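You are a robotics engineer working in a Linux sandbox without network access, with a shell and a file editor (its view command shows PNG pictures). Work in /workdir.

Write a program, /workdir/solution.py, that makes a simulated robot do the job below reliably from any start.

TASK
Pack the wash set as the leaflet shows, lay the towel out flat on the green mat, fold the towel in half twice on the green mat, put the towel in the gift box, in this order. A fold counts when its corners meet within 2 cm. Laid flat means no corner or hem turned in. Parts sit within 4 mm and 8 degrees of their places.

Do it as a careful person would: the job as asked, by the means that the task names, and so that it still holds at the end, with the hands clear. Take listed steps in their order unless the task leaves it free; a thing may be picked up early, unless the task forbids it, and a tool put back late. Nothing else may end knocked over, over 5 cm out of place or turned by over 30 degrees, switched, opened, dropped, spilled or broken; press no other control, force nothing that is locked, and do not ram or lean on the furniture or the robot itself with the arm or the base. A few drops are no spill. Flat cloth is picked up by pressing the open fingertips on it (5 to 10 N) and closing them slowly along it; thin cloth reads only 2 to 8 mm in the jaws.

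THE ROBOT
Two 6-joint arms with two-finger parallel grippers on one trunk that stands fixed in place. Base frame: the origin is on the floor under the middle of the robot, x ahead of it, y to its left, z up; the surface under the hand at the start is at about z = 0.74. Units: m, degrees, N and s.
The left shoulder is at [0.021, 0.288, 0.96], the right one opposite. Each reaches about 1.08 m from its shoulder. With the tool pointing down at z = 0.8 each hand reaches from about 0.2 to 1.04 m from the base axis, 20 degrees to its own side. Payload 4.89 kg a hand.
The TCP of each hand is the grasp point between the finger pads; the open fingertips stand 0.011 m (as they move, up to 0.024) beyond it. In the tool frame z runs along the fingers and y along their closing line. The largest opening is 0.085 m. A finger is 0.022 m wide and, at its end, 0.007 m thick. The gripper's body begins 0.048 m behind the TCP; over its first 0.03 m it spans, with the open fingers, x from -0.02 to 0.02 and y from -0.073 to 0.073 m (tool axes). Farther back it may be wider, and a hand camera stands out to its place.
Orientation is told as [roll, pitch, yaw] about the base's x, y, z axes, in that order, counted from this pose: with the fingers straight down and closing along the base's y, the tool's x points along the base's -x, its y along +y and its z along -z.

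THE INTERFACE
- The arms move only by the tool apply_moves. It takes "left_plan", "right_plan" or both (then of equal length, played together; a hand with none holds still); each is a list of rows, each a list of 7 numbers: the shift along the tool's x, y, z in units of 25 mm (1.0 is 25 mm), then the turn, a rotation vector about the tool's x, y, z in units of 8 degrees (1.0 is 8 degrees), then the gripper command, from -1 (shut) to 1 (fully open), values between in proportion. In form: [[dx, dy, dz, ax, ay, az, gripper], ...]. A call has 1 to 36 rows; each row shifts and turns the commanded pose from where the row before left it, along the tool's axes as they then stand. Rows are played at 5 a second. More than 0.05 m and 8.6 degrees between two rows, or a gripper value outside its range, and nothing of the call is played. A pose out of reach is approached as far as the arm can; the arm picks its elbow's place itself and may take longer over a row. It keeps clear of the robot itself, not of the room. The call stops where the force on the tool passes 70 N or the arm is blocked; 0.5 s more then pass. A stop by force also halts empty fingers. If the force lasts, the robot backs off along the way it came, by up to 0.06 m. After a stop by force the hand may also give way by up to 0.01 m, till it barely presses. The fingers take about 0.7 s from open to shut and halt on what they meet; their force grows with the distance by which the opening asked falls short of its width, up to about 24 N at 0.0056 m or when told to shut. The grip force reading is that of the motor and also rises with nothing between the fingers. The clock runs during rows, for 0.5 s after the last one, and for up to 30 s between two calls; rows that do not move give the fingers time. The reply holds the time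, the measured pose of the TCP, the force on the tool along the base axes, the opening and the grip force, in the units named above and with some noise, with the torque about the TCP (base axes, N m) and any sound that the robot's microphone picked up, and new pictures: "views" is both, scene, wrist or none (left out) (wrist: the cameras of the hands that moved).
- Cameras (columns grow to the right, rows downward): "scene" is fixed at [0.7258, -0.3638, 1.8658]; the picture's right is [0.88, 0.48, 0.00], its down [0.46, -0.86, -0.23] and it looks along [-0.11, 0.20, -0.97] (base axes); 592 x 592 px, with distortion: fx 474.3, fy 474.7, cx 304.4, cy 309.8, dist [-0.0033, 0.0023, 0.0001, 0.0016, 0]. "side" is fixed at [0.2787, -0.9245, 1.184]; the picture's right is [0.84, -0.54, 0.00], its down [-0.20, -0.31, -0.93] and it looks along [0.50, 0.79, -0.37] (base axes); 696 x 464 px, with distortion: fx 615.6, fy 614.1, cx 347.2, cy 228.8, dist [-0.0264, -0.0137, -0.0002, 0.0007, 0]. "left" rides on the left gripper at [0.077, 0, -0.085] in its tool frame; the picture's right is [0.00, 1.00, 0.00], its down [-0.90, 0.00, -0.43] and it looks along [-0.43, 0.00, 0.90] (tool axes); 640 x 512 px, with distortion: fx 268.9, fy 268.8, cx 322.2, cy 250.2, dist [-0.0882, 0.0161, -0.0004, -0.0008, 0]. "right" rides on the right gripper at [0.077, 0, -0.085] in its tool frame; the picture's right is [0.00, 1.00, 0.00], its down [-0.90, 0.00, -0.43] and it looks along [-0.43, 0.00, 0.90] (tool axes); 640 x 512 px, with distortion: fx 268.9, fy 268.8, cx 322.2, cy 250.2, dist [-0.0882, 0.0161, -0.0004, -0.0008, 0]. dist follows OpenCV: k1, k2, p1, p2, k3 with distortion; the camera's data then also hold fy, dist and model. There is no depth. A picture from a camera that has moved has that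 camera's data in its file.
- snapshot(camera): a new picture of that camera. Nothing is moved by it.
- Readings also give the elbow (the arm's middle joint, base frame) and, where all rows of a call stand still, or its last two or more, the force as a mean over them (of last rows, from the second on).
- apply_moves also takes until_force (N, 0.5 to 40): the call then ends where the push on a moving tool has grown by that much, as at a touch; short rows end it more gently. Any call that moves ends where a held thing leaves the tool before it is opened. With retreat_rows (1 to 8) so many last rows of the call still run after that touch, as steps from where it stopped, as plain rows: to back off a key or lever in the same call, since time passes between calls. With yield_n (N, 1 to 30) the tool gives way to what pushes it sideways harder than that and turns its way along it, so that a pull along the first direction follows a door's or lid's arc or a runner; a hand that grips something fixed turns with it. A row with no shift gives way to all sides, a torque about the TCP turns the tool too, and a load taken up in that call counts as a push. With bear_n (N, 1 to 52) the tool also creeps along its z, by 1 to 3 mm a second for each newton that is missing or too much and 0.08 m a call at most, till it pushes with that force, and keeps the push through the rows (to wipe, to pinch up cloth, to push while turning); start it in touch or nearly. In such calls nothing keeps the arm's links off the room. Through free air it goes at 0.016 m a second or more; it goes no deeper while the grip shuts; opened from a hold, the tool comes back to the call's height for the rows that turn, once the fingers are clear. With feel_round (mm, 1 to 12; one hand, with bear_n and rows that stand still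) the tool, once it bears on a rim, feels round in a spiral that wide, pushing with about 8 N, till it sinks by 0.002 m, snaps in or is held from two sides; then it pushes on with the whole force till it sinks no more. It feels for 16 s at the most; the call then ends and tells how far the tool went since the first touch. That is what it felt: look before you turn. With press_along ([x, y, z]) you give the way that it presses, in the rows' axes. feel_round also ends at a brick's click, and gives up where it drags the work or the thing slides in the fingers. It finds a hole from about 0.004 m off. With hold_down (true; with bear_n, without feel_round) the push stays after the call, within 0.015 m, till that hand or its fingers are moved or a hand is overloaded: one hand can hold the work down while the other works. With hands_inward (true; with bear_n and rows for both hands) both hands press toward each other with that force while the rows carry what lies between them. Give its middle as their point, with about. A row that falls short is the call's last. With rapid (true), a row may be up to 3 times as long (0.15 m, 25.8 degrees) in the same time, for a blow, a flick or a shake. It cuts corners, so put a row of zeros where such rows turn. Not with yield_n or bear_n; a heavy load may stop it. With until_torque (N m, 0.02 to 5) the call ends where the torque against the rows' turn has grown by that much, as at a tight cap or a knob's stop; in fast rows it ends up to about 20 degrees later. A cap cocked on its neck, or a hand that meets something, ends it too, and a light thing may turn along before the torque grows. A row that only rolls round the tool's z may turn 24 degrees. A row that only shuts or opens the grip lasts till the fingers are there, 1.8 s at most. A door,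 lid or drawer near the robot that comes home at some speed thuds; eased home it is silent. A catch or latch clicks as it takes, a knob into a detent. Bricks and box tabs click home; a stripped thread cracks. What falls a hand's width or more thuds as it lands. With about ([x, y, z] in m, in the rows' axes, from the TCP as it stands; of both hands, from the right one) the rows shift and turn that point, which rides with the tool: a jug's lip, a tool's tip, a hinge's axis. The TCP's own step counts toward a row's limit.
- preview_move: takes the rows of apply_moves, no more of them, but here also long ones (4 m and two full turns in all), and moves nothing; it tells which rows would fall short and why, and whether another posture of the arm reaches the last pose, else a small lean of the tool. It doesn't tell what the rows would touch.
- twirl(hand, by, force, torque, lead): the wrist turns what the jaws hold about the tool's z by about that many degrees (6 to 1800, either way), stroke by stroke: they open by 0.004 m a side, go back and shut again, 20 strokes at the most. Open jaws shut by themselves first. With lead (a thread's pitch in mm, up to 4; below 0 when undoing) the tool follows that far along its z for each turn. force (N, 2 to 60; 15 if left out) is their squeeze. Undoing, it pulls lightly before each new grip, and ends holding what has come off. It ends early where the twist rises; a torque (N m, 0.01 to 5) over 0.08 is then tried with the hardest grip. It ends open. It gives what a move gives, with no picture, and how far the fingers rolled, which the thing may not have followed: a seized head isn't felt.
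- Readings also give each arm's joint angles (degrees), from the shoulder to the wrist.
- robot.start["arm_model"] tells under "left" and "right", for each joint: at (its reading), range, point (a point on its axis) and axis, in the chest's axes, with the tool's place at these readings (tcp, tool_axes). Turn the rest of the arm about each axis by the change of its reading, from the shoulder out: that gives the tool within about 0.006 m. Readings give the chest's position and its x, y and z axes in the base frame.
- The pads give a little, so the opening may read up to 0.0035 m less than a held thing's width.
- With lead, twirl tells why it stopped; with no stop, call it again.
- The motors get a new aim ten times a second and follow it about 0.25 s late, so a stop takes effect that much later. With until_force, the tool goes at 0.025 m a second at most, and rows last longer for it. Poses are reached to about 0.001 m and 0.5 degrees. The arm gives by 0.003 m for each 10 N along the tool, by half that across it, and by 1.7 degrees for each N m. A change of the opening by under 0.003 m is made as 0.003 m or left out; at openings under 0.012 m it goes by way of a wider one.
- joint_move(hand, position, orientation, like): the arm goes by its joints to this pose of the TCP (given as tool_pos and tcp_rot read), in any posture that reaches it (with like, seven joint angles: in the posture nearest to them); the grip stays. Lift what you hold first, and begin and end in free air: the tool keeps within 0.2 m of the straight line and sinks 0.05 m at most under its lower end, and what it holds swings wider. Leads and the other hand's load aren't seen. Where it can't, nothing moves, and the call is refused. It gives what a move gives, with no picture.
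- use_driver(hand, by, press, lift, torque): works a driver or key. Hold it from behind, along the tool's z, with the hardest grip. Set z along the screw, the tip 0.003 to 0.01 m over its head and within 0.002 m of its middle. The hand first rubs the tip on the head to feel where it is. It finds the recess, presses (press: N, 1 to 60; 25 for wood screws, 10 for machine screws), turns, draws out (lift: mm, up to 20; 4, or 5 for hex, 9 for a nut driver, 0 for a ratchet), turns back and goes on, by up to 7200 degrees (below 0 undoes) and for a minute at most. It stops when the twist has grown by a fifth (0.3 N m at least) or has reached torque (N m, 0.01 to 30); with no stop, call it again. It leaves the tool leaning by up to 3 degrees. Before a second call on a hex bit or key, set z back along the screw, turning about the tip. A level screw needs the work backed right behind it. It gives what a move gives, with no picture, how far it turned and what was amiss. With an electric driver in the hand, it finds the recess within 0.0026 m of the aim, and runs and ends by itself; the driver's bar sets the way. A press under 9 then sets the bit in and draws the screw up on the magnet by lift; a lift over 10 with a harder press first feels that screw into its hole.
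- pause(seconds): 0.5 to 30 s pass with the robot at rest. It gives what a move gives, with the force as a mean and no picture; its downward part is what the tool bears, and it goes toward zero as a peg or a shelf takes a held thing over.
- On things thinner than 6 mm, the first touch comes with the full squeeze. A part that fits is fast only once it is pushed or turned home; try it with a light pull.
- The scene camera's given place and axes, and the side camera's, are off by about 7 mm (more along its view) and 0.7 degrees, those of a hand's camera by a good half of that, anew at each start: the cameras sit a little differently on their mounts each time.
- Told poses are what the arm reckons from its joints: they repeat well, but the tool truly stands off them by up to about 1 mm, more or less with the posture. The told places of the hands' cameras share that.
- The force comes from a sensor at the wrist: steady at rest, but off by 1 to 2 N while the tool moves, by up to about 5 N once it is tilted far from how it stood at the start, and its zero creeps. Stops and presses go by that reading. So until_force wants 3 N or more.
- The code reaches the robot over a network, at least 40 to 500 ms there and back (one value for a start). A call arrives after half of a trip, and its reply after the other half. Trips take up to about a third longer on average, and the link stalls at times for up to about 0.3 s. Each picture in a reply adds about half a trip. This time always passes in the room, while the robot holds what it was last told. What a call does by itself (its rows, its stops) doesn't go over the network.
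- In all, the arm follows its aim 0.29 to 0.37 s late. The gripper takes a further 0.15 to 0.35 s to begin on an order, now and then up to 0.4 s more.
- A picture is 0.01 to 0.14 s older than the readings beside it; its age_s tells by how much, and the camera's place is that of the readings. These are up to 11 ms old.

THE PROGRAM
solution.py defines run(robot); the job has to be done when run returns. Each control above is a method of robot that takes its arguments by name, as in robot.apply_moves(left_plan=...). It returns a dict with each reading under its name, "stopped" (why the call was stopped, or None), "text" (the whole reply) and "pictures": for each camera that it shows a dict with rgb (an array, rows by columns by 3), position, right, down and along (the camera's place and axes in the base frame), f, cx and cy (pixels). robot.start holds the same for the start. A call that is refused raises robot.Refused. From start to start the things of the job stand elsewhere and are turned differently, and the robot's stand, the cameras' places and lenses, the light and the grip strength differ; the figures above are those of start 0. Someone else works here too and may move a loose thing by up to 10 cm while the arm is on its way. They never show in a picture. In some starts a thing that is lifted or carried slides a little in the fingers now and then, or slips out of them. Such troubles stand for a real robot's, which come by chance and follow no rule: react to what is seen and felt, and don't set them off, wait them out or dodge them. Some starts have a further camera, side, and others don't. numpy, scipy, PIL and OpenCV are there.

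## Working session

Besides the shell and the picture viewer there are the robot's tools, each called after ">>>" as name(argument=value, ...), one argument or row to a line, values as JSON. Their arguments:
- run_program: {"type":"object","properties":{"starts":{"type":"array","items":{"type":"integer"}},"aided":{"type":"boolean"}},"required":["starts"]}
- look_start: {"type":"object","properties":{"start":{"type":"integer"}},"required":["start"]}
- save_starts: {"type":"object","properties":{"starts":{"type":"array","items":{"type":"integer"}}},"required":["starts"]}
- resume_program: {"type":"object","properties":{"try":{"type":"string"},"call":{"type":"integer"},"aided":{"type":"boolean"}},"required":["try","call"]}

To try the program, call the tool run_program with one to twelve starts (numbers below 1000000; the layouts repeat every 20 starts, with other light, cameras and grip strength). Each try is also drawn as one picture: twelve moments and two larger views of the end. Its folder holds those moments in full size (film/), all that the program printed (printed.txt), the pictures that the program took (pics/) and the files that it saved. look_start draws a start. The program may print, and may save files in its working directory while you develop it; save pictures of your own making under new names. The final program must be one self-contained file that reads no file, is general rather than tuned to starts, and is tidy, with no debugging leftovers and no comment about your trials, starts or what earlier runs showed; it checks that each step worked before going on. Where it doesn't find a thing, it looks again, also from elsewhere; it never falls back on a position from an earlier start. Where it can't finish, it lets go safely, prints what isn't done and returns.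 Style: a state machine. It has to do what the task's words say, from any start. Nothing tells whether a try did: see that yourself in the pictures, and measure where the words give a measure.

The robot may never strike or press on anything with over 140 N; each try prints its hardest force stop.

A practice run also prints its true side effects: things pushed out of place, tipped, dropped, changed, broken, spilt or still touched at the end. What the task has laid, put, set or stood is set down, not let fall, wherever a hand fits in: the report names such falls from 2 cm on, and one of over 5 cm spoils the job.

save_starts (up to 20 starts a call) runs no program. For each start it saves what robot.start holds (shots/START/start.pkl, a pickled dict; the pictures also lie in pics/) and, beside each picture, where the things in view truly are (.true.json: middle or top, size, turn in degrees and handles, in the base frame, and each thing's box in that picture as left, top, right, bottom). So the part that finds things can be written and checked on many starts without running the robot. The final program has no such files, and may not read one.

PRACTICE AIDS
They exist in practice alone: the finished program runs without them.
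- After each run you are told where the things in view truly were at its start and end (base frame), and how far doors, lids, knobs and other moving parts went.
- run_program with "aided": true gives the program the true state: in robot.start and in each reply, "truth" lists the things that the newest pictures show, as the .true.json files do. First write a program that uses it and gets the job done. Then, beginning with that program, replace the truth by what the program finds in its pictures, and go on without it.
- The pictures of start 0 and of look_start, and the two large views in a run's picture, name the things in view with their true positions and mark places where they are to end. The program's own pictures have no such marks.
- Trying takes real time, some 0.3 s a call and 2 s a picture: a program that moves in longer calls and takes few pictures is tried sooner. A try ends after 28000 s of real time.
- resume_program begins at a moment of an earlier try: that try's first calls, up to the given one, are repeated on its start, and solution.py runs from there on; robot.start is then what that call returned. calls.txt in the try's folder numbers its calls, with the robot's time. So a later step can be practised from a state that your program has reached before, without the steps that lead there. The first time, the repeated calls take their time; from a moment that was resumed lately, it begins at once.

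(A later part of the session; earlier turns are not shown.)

View /workdir/v/a.png

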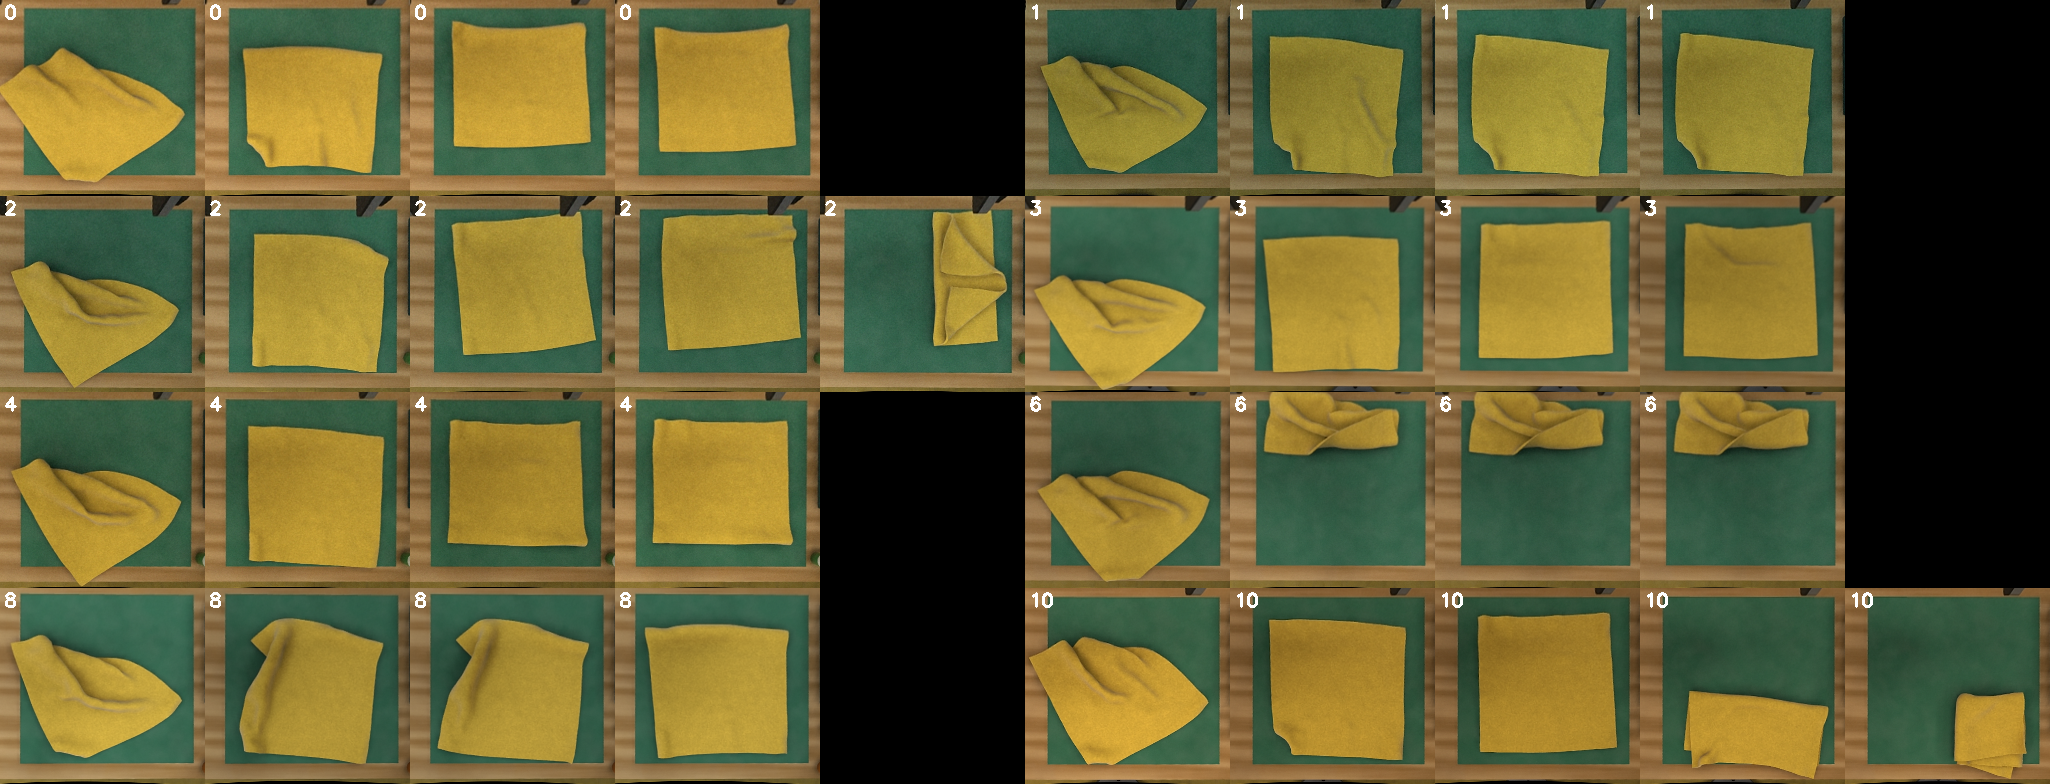

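```bash
cd /workdir; ls dev runs; cat dev/base0.py; cat dev/e6.py
```

```text
dev:
base0.py
cam.py
e1.py
e2.py
e3.py
e4.py
e5.py
e6.py
mk.py
mont.py
seq.py
tr.py

runs:
002_start0
003_start0
003_start3
003_start7
003_start8
004_start0
004_start19
004_start3
004_start6
005_start0
005_start1
005_start10
005_start3
005_start6
005_start8
006_start0
006_start1
006_start10
006_start12
006_start13
006_start16
006_start2
006_start4
006_start5
006_start9
007_start0
007_start1
007_start10
007_start2
007_start3
007_start4
007_start6
007_start8
import math, time, pickle
import cv2
_LOG=open('log.txt','w')
def print(*a):
    _LOG.write(' '.join(map(str,a))+'\n'); _LOG.flush()
import numpy as np
from scipy.spatial.transform import Rotation

DOWN = np.diag([-1.0, 1.0, -1.0])
def rpy(a): return Rotation.from_euler('xyz', a, degrees=True).as_matrix() @ DOWN
def grip_cmd(w): return float(np.clip(w / 0.085 * 2 - 1, -1, 1))

class Bot:
    def __init__(s, robot):
        s.r = robot; s.last = robot.start
        s.grip = {h: (0.085 if robot.start[h+'_finger_gap']>0.08 else (0 if robot.start[h+'_finger_gap']<0.012 else robot.start[h+'_finger_gap'])) for h in ('left','right')}
        s.t0=time.time()
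    def pose(s, h): return np.array(s.last[h + '_tool_pos']), rpy(s.last[h + '_tcp_rot'])
    def log(s,tag,hs):
        L=s.last
        print(f"[{tag}] t={L['t']:.1f} real={time.time()-s.t0:.0f}", *[f"{h[0]} p={L[h+'_tool_pos']} r={L[h+'_tcp_rot']} F={L[h+'_force']} gap={L[h+'_finger_gap']} gf={L[h+'_grip_force']}" for h in hs], L['stopped'] or '')
    def move(s, *segs, tag='', **kw):
        """seg: dict(left=(p,R,w), right=..., v=speed, n=rows)"""
        hs = [h for h in ('left', 'right') if any(h in g for g in segs)]
        cur = {h: list(s.pose(h)) + [s.grip[h]] for h in hs}
        rows = {h: [] for h in hs}
        for g in segs:
            n = g.get('n', 1); st = {}
            for h in hs:
                p, R, w = [c if t is None else t for c, t in zip(cur[h], g.get(h, (None,) * 3))]
                p = np.asarray(p, float)
                rv = Rotation.from_matrix(cur[h][1].T @ R).as_rotvec()
                n = max(n, math.ceil(np.linalg.norm(p - cur[h][0]) / (g.get('v', 0.2) / 5)), math.ceil(np.degrees(np.linalg.norm(rv)) / 8.4))
                st[h] = (p, R, w, rv)
            for h in hs:
                p, R, w, rv = st[h]; p0, R0, w0 = cur[h]
                for i in range(n):
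                    Ri = R0 @ Rotation.from_rotvec(rv * i / n).as_matrix()
                    rows[h].append([*(Ri.T @ (p - p0) / n / 0.025), *(np.degrees(rv) / n / 8), grip_cmd(w0 + (w - w0) * (i + 1) / n)])
                cur[h] = [p, R, w]
        N = len(rows[hs[0]]); views = kw.pop('views', None)
        for i in range(0, N, 36):
            a = {h + '_plan': [[float(x) for x in r] for r in rows[h][i:i + 36]] for h in hs}
            if views and i + 36 >= N: a['views'] = views
            s.last = s.r.apply_moves(**a, **kw)
            if s.last['stopped']: break
        for h in hs: s.grip[h] = cur[h][2]
        s.log(tag,hs)
        return s.last
    def snap(s,c): return s.r.snapshot(camera=c)['pictures'][c]
def thing(rep,name):
    T=rep.get('truth',[])
    if isinstance(T,dict): T=T['things']
    for t in T:
        if t['name']==name: return t

def tool(yaw, tilt=0.0):
    """tilt>0: fingers point away from the camera side"""
    return rpy([0, -tilt, yaw])
def tip_out(w): return 0.011 + math.sqrt(0.0575**2 - (0.037 - (0.0854 - w) / 2)**2) - 0.044
def stretch(h, p, R):
    sg = 1 if h == 'right' else -1
    W = np.asarray(p) - 0.242 * R[:, 2] - np.array([0.06, -0.42 * sg, 0.96])
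    r = math.hypot(W[0], W[1])
    a = math.atan2(W[1], W[0]) - sg * math.asin(min(1, 0.134 / r))
    n = np.array([-math.sin(a), math.cos(a), 0])
    u = np.cross(R[:, 2], n); u /= np.linalg.norm(u)
    return float(np.linalg.norm(W - 0.1 * u - sg * 0.134 * n))
def tcp_for(tip, R, w): return np.asarray(tip) - R[:, 2] * tip_out(w)
def need_tilt(h, tip, yaw, t0=0, lim=0.795):
    for t in range(int(t0), 70, 2):
        if stretch(h, tcp_for(tip, tool(yaw, t), 0), tool(yaw, t)) < lim: return t
    return 70
def pinch(b, G, w=0.04, F=7, views=None, z=0.742, steps=2):
    """G: hand -> (xy, yaw, tilt)"""
    R = {h: tool(g[1], g[2]) for h, g in G.items()}
    at = lambda h, dz: (tcp_for([G[h][0][0], G[h][0][1], z + dz + 0.011 * abs(math.sin(math.radians(G[h][2])))], R[h], w), R[h], w)
    b.move({h: at(h, 0.10) for h in G}, {**{h: at(h, 0.008) for h in G}, 'v': 0.15}, tag='above')
    b.move({**{h: (None, None, w) for h in G}, 'n': 5}, {**{h: (None, None, 0.016) for h in G}, 'n': steps}, {**{h: (None, None, 0.0) for h in G}, 'n': 1},{**{h: (None, None, 0.0) for h in G}, 'n': 2}, bear_n=F, tag='pinch', views=views)
def tipat(tip, yaw, tilt, w=0.0):
    R = tool(yaw, tilt); return (tcp_for(tip, R, w), R, w)
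PARK = {'left': ([0.42, 0.55, 1.08], tool(0), 0.085), 'right': ([0.42, -0.55, 1.08], tool(0), 0.085)}
def corners(rep):
    T = thing(rep, 'towel'); print('   corners', T and (T['own_corners'], T['lies_open']))
    return np.array(T['own_corners'])
def overview(b, mat, h='left'):
    sg = 1 if h == 'left' else -1
    rep = b.move({h: ([mat[0] - 0.04, mat[1] + 0.05 * sg, 1.03], tool(0, -12), 0.085)}, views='wrist', tag='over')
    return corners(rep)

def proj(c,P):
    P=np.asarray(P,float); d=P-np.array(c['position'])
    x=d@np.array(c['right']);y=d@np.array(c['down']);z=d@np.array(c['along'])
    x=x/z;y=y/z;k1,k2,p1,p2,k3=c['dist'];r2=x*x+y*y;q=1+k1*r2+k2*r2*r2+k3*r2**3
    return np.stack([c['f']*(x*q+2*p1*x*y+p2*(r2+2*x*x))+c['cx'],c['fy']*(y*q+p1*(r2+2*y*y)+2*p2*x*y)+c['cy']],-1)
def outline(c,mat,res=0.0015):
    xs=np.arange(mat[0]-0.215,mat[0]+0.25,res);ys=np.arange(mat[1]-0.2,mat[1]+0.45,res)
    X,Y=np.meshgrid(xs,ys,indexing='ij')
    uv=proj(c,np.stack([X,Y,np.full_like(X,0.745)],-1)).astype(np.float32)
    im=cv2.GaussianBlur(cv2.remap(c['rgb'],uv[...,0],uv[...,1],cv2.INTER_LINEAR).astype(np.float32),(0,0),1)+4
    f=np.log(im[...,1]**2/im[...,0]/im[...,2])
    m=((f>0.55)&(im[...,0]>im[...,1])&(im[...,0]>60)).astype(np.uint8)
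    cs,_=cv2.findContours(m,cv2.RETR_EXTERNAL,cv2.CHAIN_APPROX_NONE)
    k=max(cs,key=cv2.contourArea)[:,0]
    return np.stack([xs[k[:,1]],ys[k[:,0]]],1)
def unit(v): v=np.asarray(v,float); return v/np.linalg.norm(v)
def release(b,hs,w=0.03,up=0.08,out=None):
    b.move({**{h:(None,None,w) for h in hs}},{**{h:(None,None,w) for h in hs},'n':1},{**{h:(b.pose(h)[0]+[0,0,up]+(out[h] if out else np.zeros(3)),None,None) for h in hs},'v':0.1},tag='rel')
def both(tips,yaws=None,t0=0,**k):
    return {**{h:tipat(p,(yaws or {}).get(h,0),need_tilt(h,p,(yaws or {}).get(h,0),t0)) for h,p in tips.items()},**k}
def look(b,mat):
    b.move(dict(right=([0.5,-0.35,1.05],tool(0),0.085),left=([mat[0]-0.12,mat[1]+0.15,1.0],tool(0,0),0.085)))
    rep=b.move(dict(left=([mat[0]-0.01,mat[1]+0.06,1.05],tool(0,0),0.085)),views='wrist',tag='over')
    return corners(rep),rep['pictures']['left']
def R3(yaw,tilt,roll): return tool(yaw,tilt)@Rotation.from_euler('x',roll,degrees=True).as_matrix()
def pinch2(b,G,w=0.04,F=7,rows=8,z=0.742,views=None,high=0.10):
    """G: hand -> (xy,yaw,tilt,roll); smooth closing"""
    R={h:R3(*g[1:]) for h,g in G.items()}
    at=lambda h,dz:(tcp_for([G[h][0][0],G[h][0][1],z+dz+0.011*abs(math.sin(math.radians(G[h][2])))],R[h],w),R[h],w)
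    b.move({h:at(h,high) for h in G},{**{h:at(h,0.007) for h in G},'v':0.15},tag='above')
    plan=[[0,0,0,0,0,0,grip_cmd(w)]]*5
    for i in range(rows): plan.append([0.004*(-1)**i,0,0,0,0,0,grip_cmd(w+(0.013-w)*(i+1)/rows)])
    plan+=[[0,0,0,0,0,0,-1]]*3
    a={h+'_plan':plan for h in G}
    if views: a['views']=views
    b.last=b.r.apply_moves(**a,bear_n=F)
    for h in G: b.grip[h]=0.0
    b.log('pinch',list(G))
    return all(b.last[h+'_finger_gap']>0.002 for h in G)
def order(C):
    k=np.argsort(C[:,0]); n=k[:2][np.argsort(C[k[:2],1])]; f=k[2:][np.argsort(C[k[2:],1])]
    return C[n[0],:2],C[n[1],:2],C[f[0],:2],C[f[1],:2]
def ins(A,B,sg,a=0.03,c=0.014):
    e=unit(B-A); n=np.array([e[1],-e[0]])*sg
    return A+e*a+n*c,B-e*a+n*c
def lay(b,mat,A,B,w=0.045):
    d=B-A; yaw=np.degrees(np.arctan2(d[1],d[0]))-90
    span=np.linalg.norm(d)-w+0.005
    Y={'left':yaw,'right':yaw}
    if not pinch2(b,{h:(p,yaw,need_tilt(h,[p[0],p[1],0.745],yaw),0) for h,p in (('right',A),('left',B))},w=w):
        release(b,('left','right'),w=w); return False
    x0=mat[0]-0.185+0.02+0.012
    yr=mat[1]-span/2 if span>0.17 else mat[1]-0.11
    e=unit(d)*(w/2)
    def at(x,z,t0=0,**k): return both({'right':[x,yr,z],'left':[x,yr+span,z]},t0=t0,**k)
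    b.move(both({'right':[*(A+e),0.80],'left':[*(B-e),0.80]},Y),at(x0+0.15,1.08),at(x0+0.29,1.07),{'left':(None,)*3,'n':2},tag='far')
    b.move(at(x0+0.29,1.03),at(x0+0.20,0.935,v=0.15),at(x0+0.12,0.84,v=0.15),at(x0+0.07,0.785,v=0.15),at(x0+0.035,0.76,v=0.1),at(x0,0.752,v=0.1),tag='laid')
    release(b,('left','right'),w=w)
    return True
def flatten(b,robot):
    T=thing(robot.start,'towel'); c=np.array(T['own_corners'][2]); m=np.array(T['centre'])
    mat=np.array(thing(robot.start,'green mat')['top'])
    u=m-c;u[2]=0;u/=np.linalg.norm(u)
    p=c+u*0.04
    yaw=np.degrees(np.arctan2(u[1],u[0]))-90
    b.move(dict(right=PARK['right']))
    for k in range(3):
        if pinch2(b,{'left':(p,yaw,need_tilt('left',p,yaw),0)},w=0.045+0.01*k): break
        release(b,['left'],up=0.03); p=p+u*0.005
    q1=np.array([p[0]+0.10,p[1]-0.13,0.84])
    q=np.array([mat[0]-0.03,mat[1]-0.12,0.77])
    b.move(both({'left':[p[0],p[1]-0.02,0.78]},{'left':yaw}),both({'left':q1},{'left':yaw+20},v=0.15),both({'left':q},{'left':0},v=0.15),both({'left':q+[0,-0.015,-0.02]}),tag='drag')
    release(b,['left'],w=0.045)
    C,pic=look(b,mat)
    if np.linalg.norm(C[2]-C[3])>0.28:
        lay(b,mat,*ins(C[2,:2],C[3,:2],1))
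    else:
        O=outline(pic,mat)
        A=C[2,:2]; d=np.linalg.norm(O-A,axis=1)
        k=np.where(abs(d-0.235)<0.003)[0]; k=k[np.argmin(O[k,0])]
        lay(b,mat,*ins(A,O[k],1))
    C,pic=look(b,mat)
    for k in range(2):
        nr,nl,fr,fl=order(C)
        if min(np.linalg.norm(C[i]-C[i-1]) for i in range(4))>0.275: break
        if np.linalg.norm(fr-fl)>0.25: lay(b,mat,*ins(fr,fl,-1))
        elif np.linalg.norm(nr-nl)>0.25: lay(b,mat,*ins(nr,nl,1))
        else: return None
        C,pic=look(b,mat)
    return mat,C
def Rz(a): return Rotation.from_euler('z',a,degrees=True).as_matrix()
def Rax(ax,a): return Rotation.from_rotvec(np.asarray(ax,float)*math.radians(a)).as_matrix()
def reachR(h,tip,R,ax=(0,-1,0),t0=0):
    for t in range(int(t0),72,2):
        Q=Rax(ax,t)@R
        if stretch(h,tcp_for(tip,Q,0),Q)<0.795: break
    return (tcp_for(tip,Q,0),Q,0.0)
def resample(O,d=0.002):
    from scipy.ndimage import gaussian_filter1d
    O=gaussian_filter1d(O,1.0,axis=0,mode='wrap')
    if np.sum(O[:,0]*np.roll(O[:,1],-1)-O[:,1]*np.roll(O[:,0],-1))<0: O=O[::-1]
    Q=np.vstack([O,O[:1]]); s=np.r_[0,np.cumsum(np.linalg.norm(np.diff(Q,axis=0),axis=1))]
    t=np.arange(0,s[-1],d); return np.stack([np.interp(t,s,Q[:,0]),np.interp(t,s,Q[:,1])],1)
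def vertices(O,k=7):
    a=O-np.roll(O,k,0); c=np.roll(O,-k,0)-O
    ang=np.degrees(np.arctan2(a[:,0]*c[:,1]-a[:,1]*c[:,0],(a*c).sum(1)))
    return [(i,ang[i]) for i in range(len(O)) if ang[i]>25 and ang[i]>=np.roll(ang,k-i)[:2*k+1].max()]
def edge_grip(O,p,u,w,inset=-0.002):
    v=np.array([-u[1],u[0]]); d=O-p; k=(abs(d@v)<0.009)&(np.linalg.norm(d,axis=1)<0.06)
    return p+u*((d[k]@u).min()+inset+w/2)
def pinch3(b,G,w=0.045,F=7,rows=8,z=0.745,views=None,high=0.09,drop=0.0025):
    """G: hand -> (xy,u,yaw)"""
    R={};T={}
    for h,(p,u,yaw) in G.items():
        t=need_tilt(h,[p[0],p[1],z],yaw); sg=np.sign(tool(yaw)[:2,1]@u)
        roll=np.degrees(drop/w)
        R[h]=Rax(np.cross([u[0],u[1],0],[0,0,1]),roll)@tool(yaw,t)
        T[h]=np.array([p[0],p[1],z-drop/2])-R[h][:,0]*0.011*min(1,t/10)
    at=lambda h,dz:(tcp_for(T[h]+[0,0,dz],R[h],w),R[h],w)
    b.move({h:at(h,high) for h in G},{**{h:at(h,0.003) for h in G},'v':0.15},tag='above')
    plan=[[0,0,0,0,0,0,grip_cmd(w)]]*4
    for i in range(rows): plan.append([0.004*(-1)**i,0,0,0,0,0,grip_cmd(w+(0.013-w)*(i+1)/rows)])
    plan+=[[0,0,0,0,0,0,-1]]*3
    a={h+'_plan':plan for h in G}
    if views: a['views']=views
    b.last=b.r.apply_moves(**a,bear_n=F)
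    for h in G: b.grip[h]=0.0
    b.log('pinch',list(G))
    print('GAP',w,[b.last[h+'_finger_gap'] for h in G])
    return all(b.last[h+'_finger_gap']>0.002 for h in G)
def lay3(b,mat,O,A,B,fwd,w=0.045):
    e=unit(B-A); n=np.array([e[1],-e[0]])*(-1 if fwd else 1); yaw=np.degrees(np.arctan2(e[1],e[0]))-90
    A=edge_grip(O,A+n*0.013,e,w); B=edge_grip(O,B+n*0.013,-e,w)
    if not pinch3(b,{'right':(A,e,yaw),'left':(B,-e,yaw)},w=w):
        release(b,('left','right'),w=w); return False
    span=np.linalg.norm(B-A)-w+0.004
    x0=mat[0]-0.185+0.02+0.013; yr=mat[1]-span/2
    R={h:b.pose(h)[1] for h in ('left','right')}
    def at(x,z,**k): return dict(right=reachR('right',[x,yr,z],tool(0)),left=reachR('left',[x,yr+span,z],tool(0)),**k)
    up=dict(right=reachR('right',[*(A+e*w/2+n*0.02),0.80],R['right']),left=reachR('left',[*(B-e*w/2+n*0.02),0.80],R['left']))
    if not fwd:
        b.move(up,at(x0+0.15,1.08),at(x0+0.29,1.07),{'left':(None,)*3,'n':2},tag='far')
        b.move(at(x0+0.29,1.03),at(x0+0.20,0.935,v=0.15),at(x0+0.12,0.84,v=0.15),at(x0+0.07,0.785,v=0.15),at(x0+0.035,0.76,v=0.1),at(x0,0.752,v=0.1),tag='laid')
    else:
        x1=x0+0.274
        b.move(up,at(x1-0.15,1.05),at(x1-0.33,1.07),{'left':(None,)*3,'n':2},tag='near')
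        b.move(at(x1-0.31,1.03),at(x1-0.21,0.935,v=0.15),at(x1-0.13,0.84,v=0.15),at(x1-0.08,0.785,v=0.15),at(x1-0.04,0.765,v=0.1),at(x1,0.757,v=0.1),tag='laid')
    release(b,('left','right'),w=w)
    return True
def flat3(b,robot):
    T=thing(robot.start,'towel'); c=np.array(T['own_corners'][2]); m=np.array(T['centre'])
    mat=np.array(thing(robot.start,'green mat')['top'])
    b.move(dict(right=PARK['right']))
    for k in range(3):
        u=unit((m-c)[:2]); yaw=np.degrees(np.arctan2(u[1],u[0]))-90
        p=c[:2]+u*(0.0225+0.003*k)
        if pinch3(b,{'left':(p,u,yaw)},z=c[2]): break
        release(b,['left'],up=0.05,w=0.045); c=corners(robot.snapshot(camera='left'))[2]
    q=np.array([mat[0]-0.04,mat[1]-0.12,0.765])
    b.move(both({'left':[p[0],p[1]-0.02,0.765]},{'left':yaw}),both({'left':q},{'left':10},v=0.15),both({'left':q+[0,-0.015,-0.015]},{'left':10}),tag='drag')
    release(b,['left'],w=0.045)
    for k in range(4):
        C,pic=look(b,mat); O=resample(outline(pic,mat))
        if k and min(np.linalg.norm(C[i]-C[i-1]) for i in range(4))>0.285 and min(np.linalg.norm(C[i]-C[i-2]) for i in range(2))>0.405: return mat,C,O
        V=[O[i] for i,a in vertices(O)]
        near=lambda p:min(V,key=lambda v:np.linalg.norm(v-p[:2]))
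        if k==0 or np.linalg.norm(C[0]-C[1])<0.27:
            A=near(C[2]); B=min((v for v in V if np.linalg.norm(v-C[3,:2])<0.08 and np.linalg.norm(v-A)>0.18),key=lambda v:np.linalg.norm(v-A))
            lay3(b,mat,O,A,B,False)
        else: lay3(b,mat,O,near(C[1]),near(C[0]),True)
def fold1(b,mat,C,O,var):
    nr,nl,fr,fl=order(C); w=0.045
    e=unit(fl-fr); n=np.array([-e[1],e[0]]); a0=np.degrees(np.arctan2(e[1],e[0]))-90
    S={'right':1,'left':-1}; P={'right':fr,'left':fl}; Q={'right':nr,'left':nl}
    G={};E={}
    for h in S:
        if var<3:
            u=unit(e*S[h]+n); G[h]=(edge_grip(O,P[h],u,w,0.002),u,a0+45*S[h]); E[h]=Q[h]+unit(e*S[h]-n)*0.04
        else:
            u=e*S[h]; G[h]=(edge_grip(O,P[h]+n*0.004,u,w),u,a0); E[h]=Q[h]+u*0.04+n*0.0
    if not pinch3(b,G,w=w): release(b,('left','right'),w=w); return False
    R0={h:b.pose(h)[1] for h in S}
    R1={}
    for h in S:
        if var==0: R1[h]=tool(a0+135*S[h])
        if var==1: R1[h]=Rax([0,-1,0],40)@tool(a0+110*S[h])
        if var==2: R1[h]=Rax([0,-1,0],45)@tool(a0+45*S[h])
        if var==3: R1[h]=tool(a0,65)
    segs=[]
    for s,z in ((0.08,0.045),(0.25,0.09),(0.5,0.11),(0.75,0.09),(0.92,0.05),(1,0.02 if var else 0.014)):
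        g={'v':0.12}
        for h in S:
            rv=Rotation.from_matrix(R1[h]@R0[h].T).as_rotvec()
            p0=G[h][0]+e*S[h]*0.014
            g[h]=reachR(h,[*(p0+(E[h]-p0)*s),0.742+z],Rotation.from_rotvec(rv*s).as_matrix()@R0[h])
        segs.append(g)
    b.move(*segs,views='wrist',tag='fold'); corners(b.last)
    b.snap('side')
    wo=0.022
    b.move({h:(None,None,wo) for h in S},{**{h:(None,None,wo) for h in S},'n':1},{**{h:(b.pose(h)[0]+[*((n-e*S[h]*(var==0))*0.05),0.006],None,None) for h in S},'v':0.08},{h:(b.pose(h)[0]+[*(n*0.05),0.08],None,None) for h in S},tag='rel')
    return True
def run(robot):
    b=Bot(robot)
    var=VARS[round(robot.start['pictures']['scene']['f'],1)]; print('var',var)
    r=flat3(b,robot)
    if r is None: return
    mat,C,O=r
    for k in range(2):
        if fold1(b,mat,C,O,var): break
        C,pic=look(b,mat); O=resample(outline(pic,mat))
    b.move({h:(b.pose(h)[0]+[-0.03,0,0.06],tool(0),None) for h in ('left','right')})
    C,pic=look(b,mat); O=resample(outline(pic,mat))
    xm=(O[:,0].min()+O[:,0].max())/2
    k=abs(O[:,0]-xm)<0.01; w=0.05
    P=np.array([xm,O[k,1].max()+0.002-w/2]); Q=np.array([xm,O[k,1].min()+0.045])
    pinch3(b,{'left':(P,np.array([0,-1.]),0)},w=w,views='wrist',z=0.75,drop=0.006)
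    segs=[]
    for s,z in ((0.08,0.045),(0.25,0.09),(0.5,0.11),(0.75,0.09),(0.92,0.06),(1,0.03)):
        segs.append(dict(left=reachR('left',[*(P+(Q-P)*s),0.742+z],Rax([1,0,0],s*(30 if var%2 else 0))@tool(0)),v=0.12))
    b.move(*segs,views='wrist',tag='fold2')
    b.snap('side')
    p=b.pose('left')[0]
    b.move(dict(left=(None,None,0.035)),dict(left=(None,None,0.035)),dict(left=(p+[0,-0.06,0.008],None,None),v=0.08),dict(left=(p+[0,-0.06,0.09],None,None)),tag='rel')
    look(b,mat)
```

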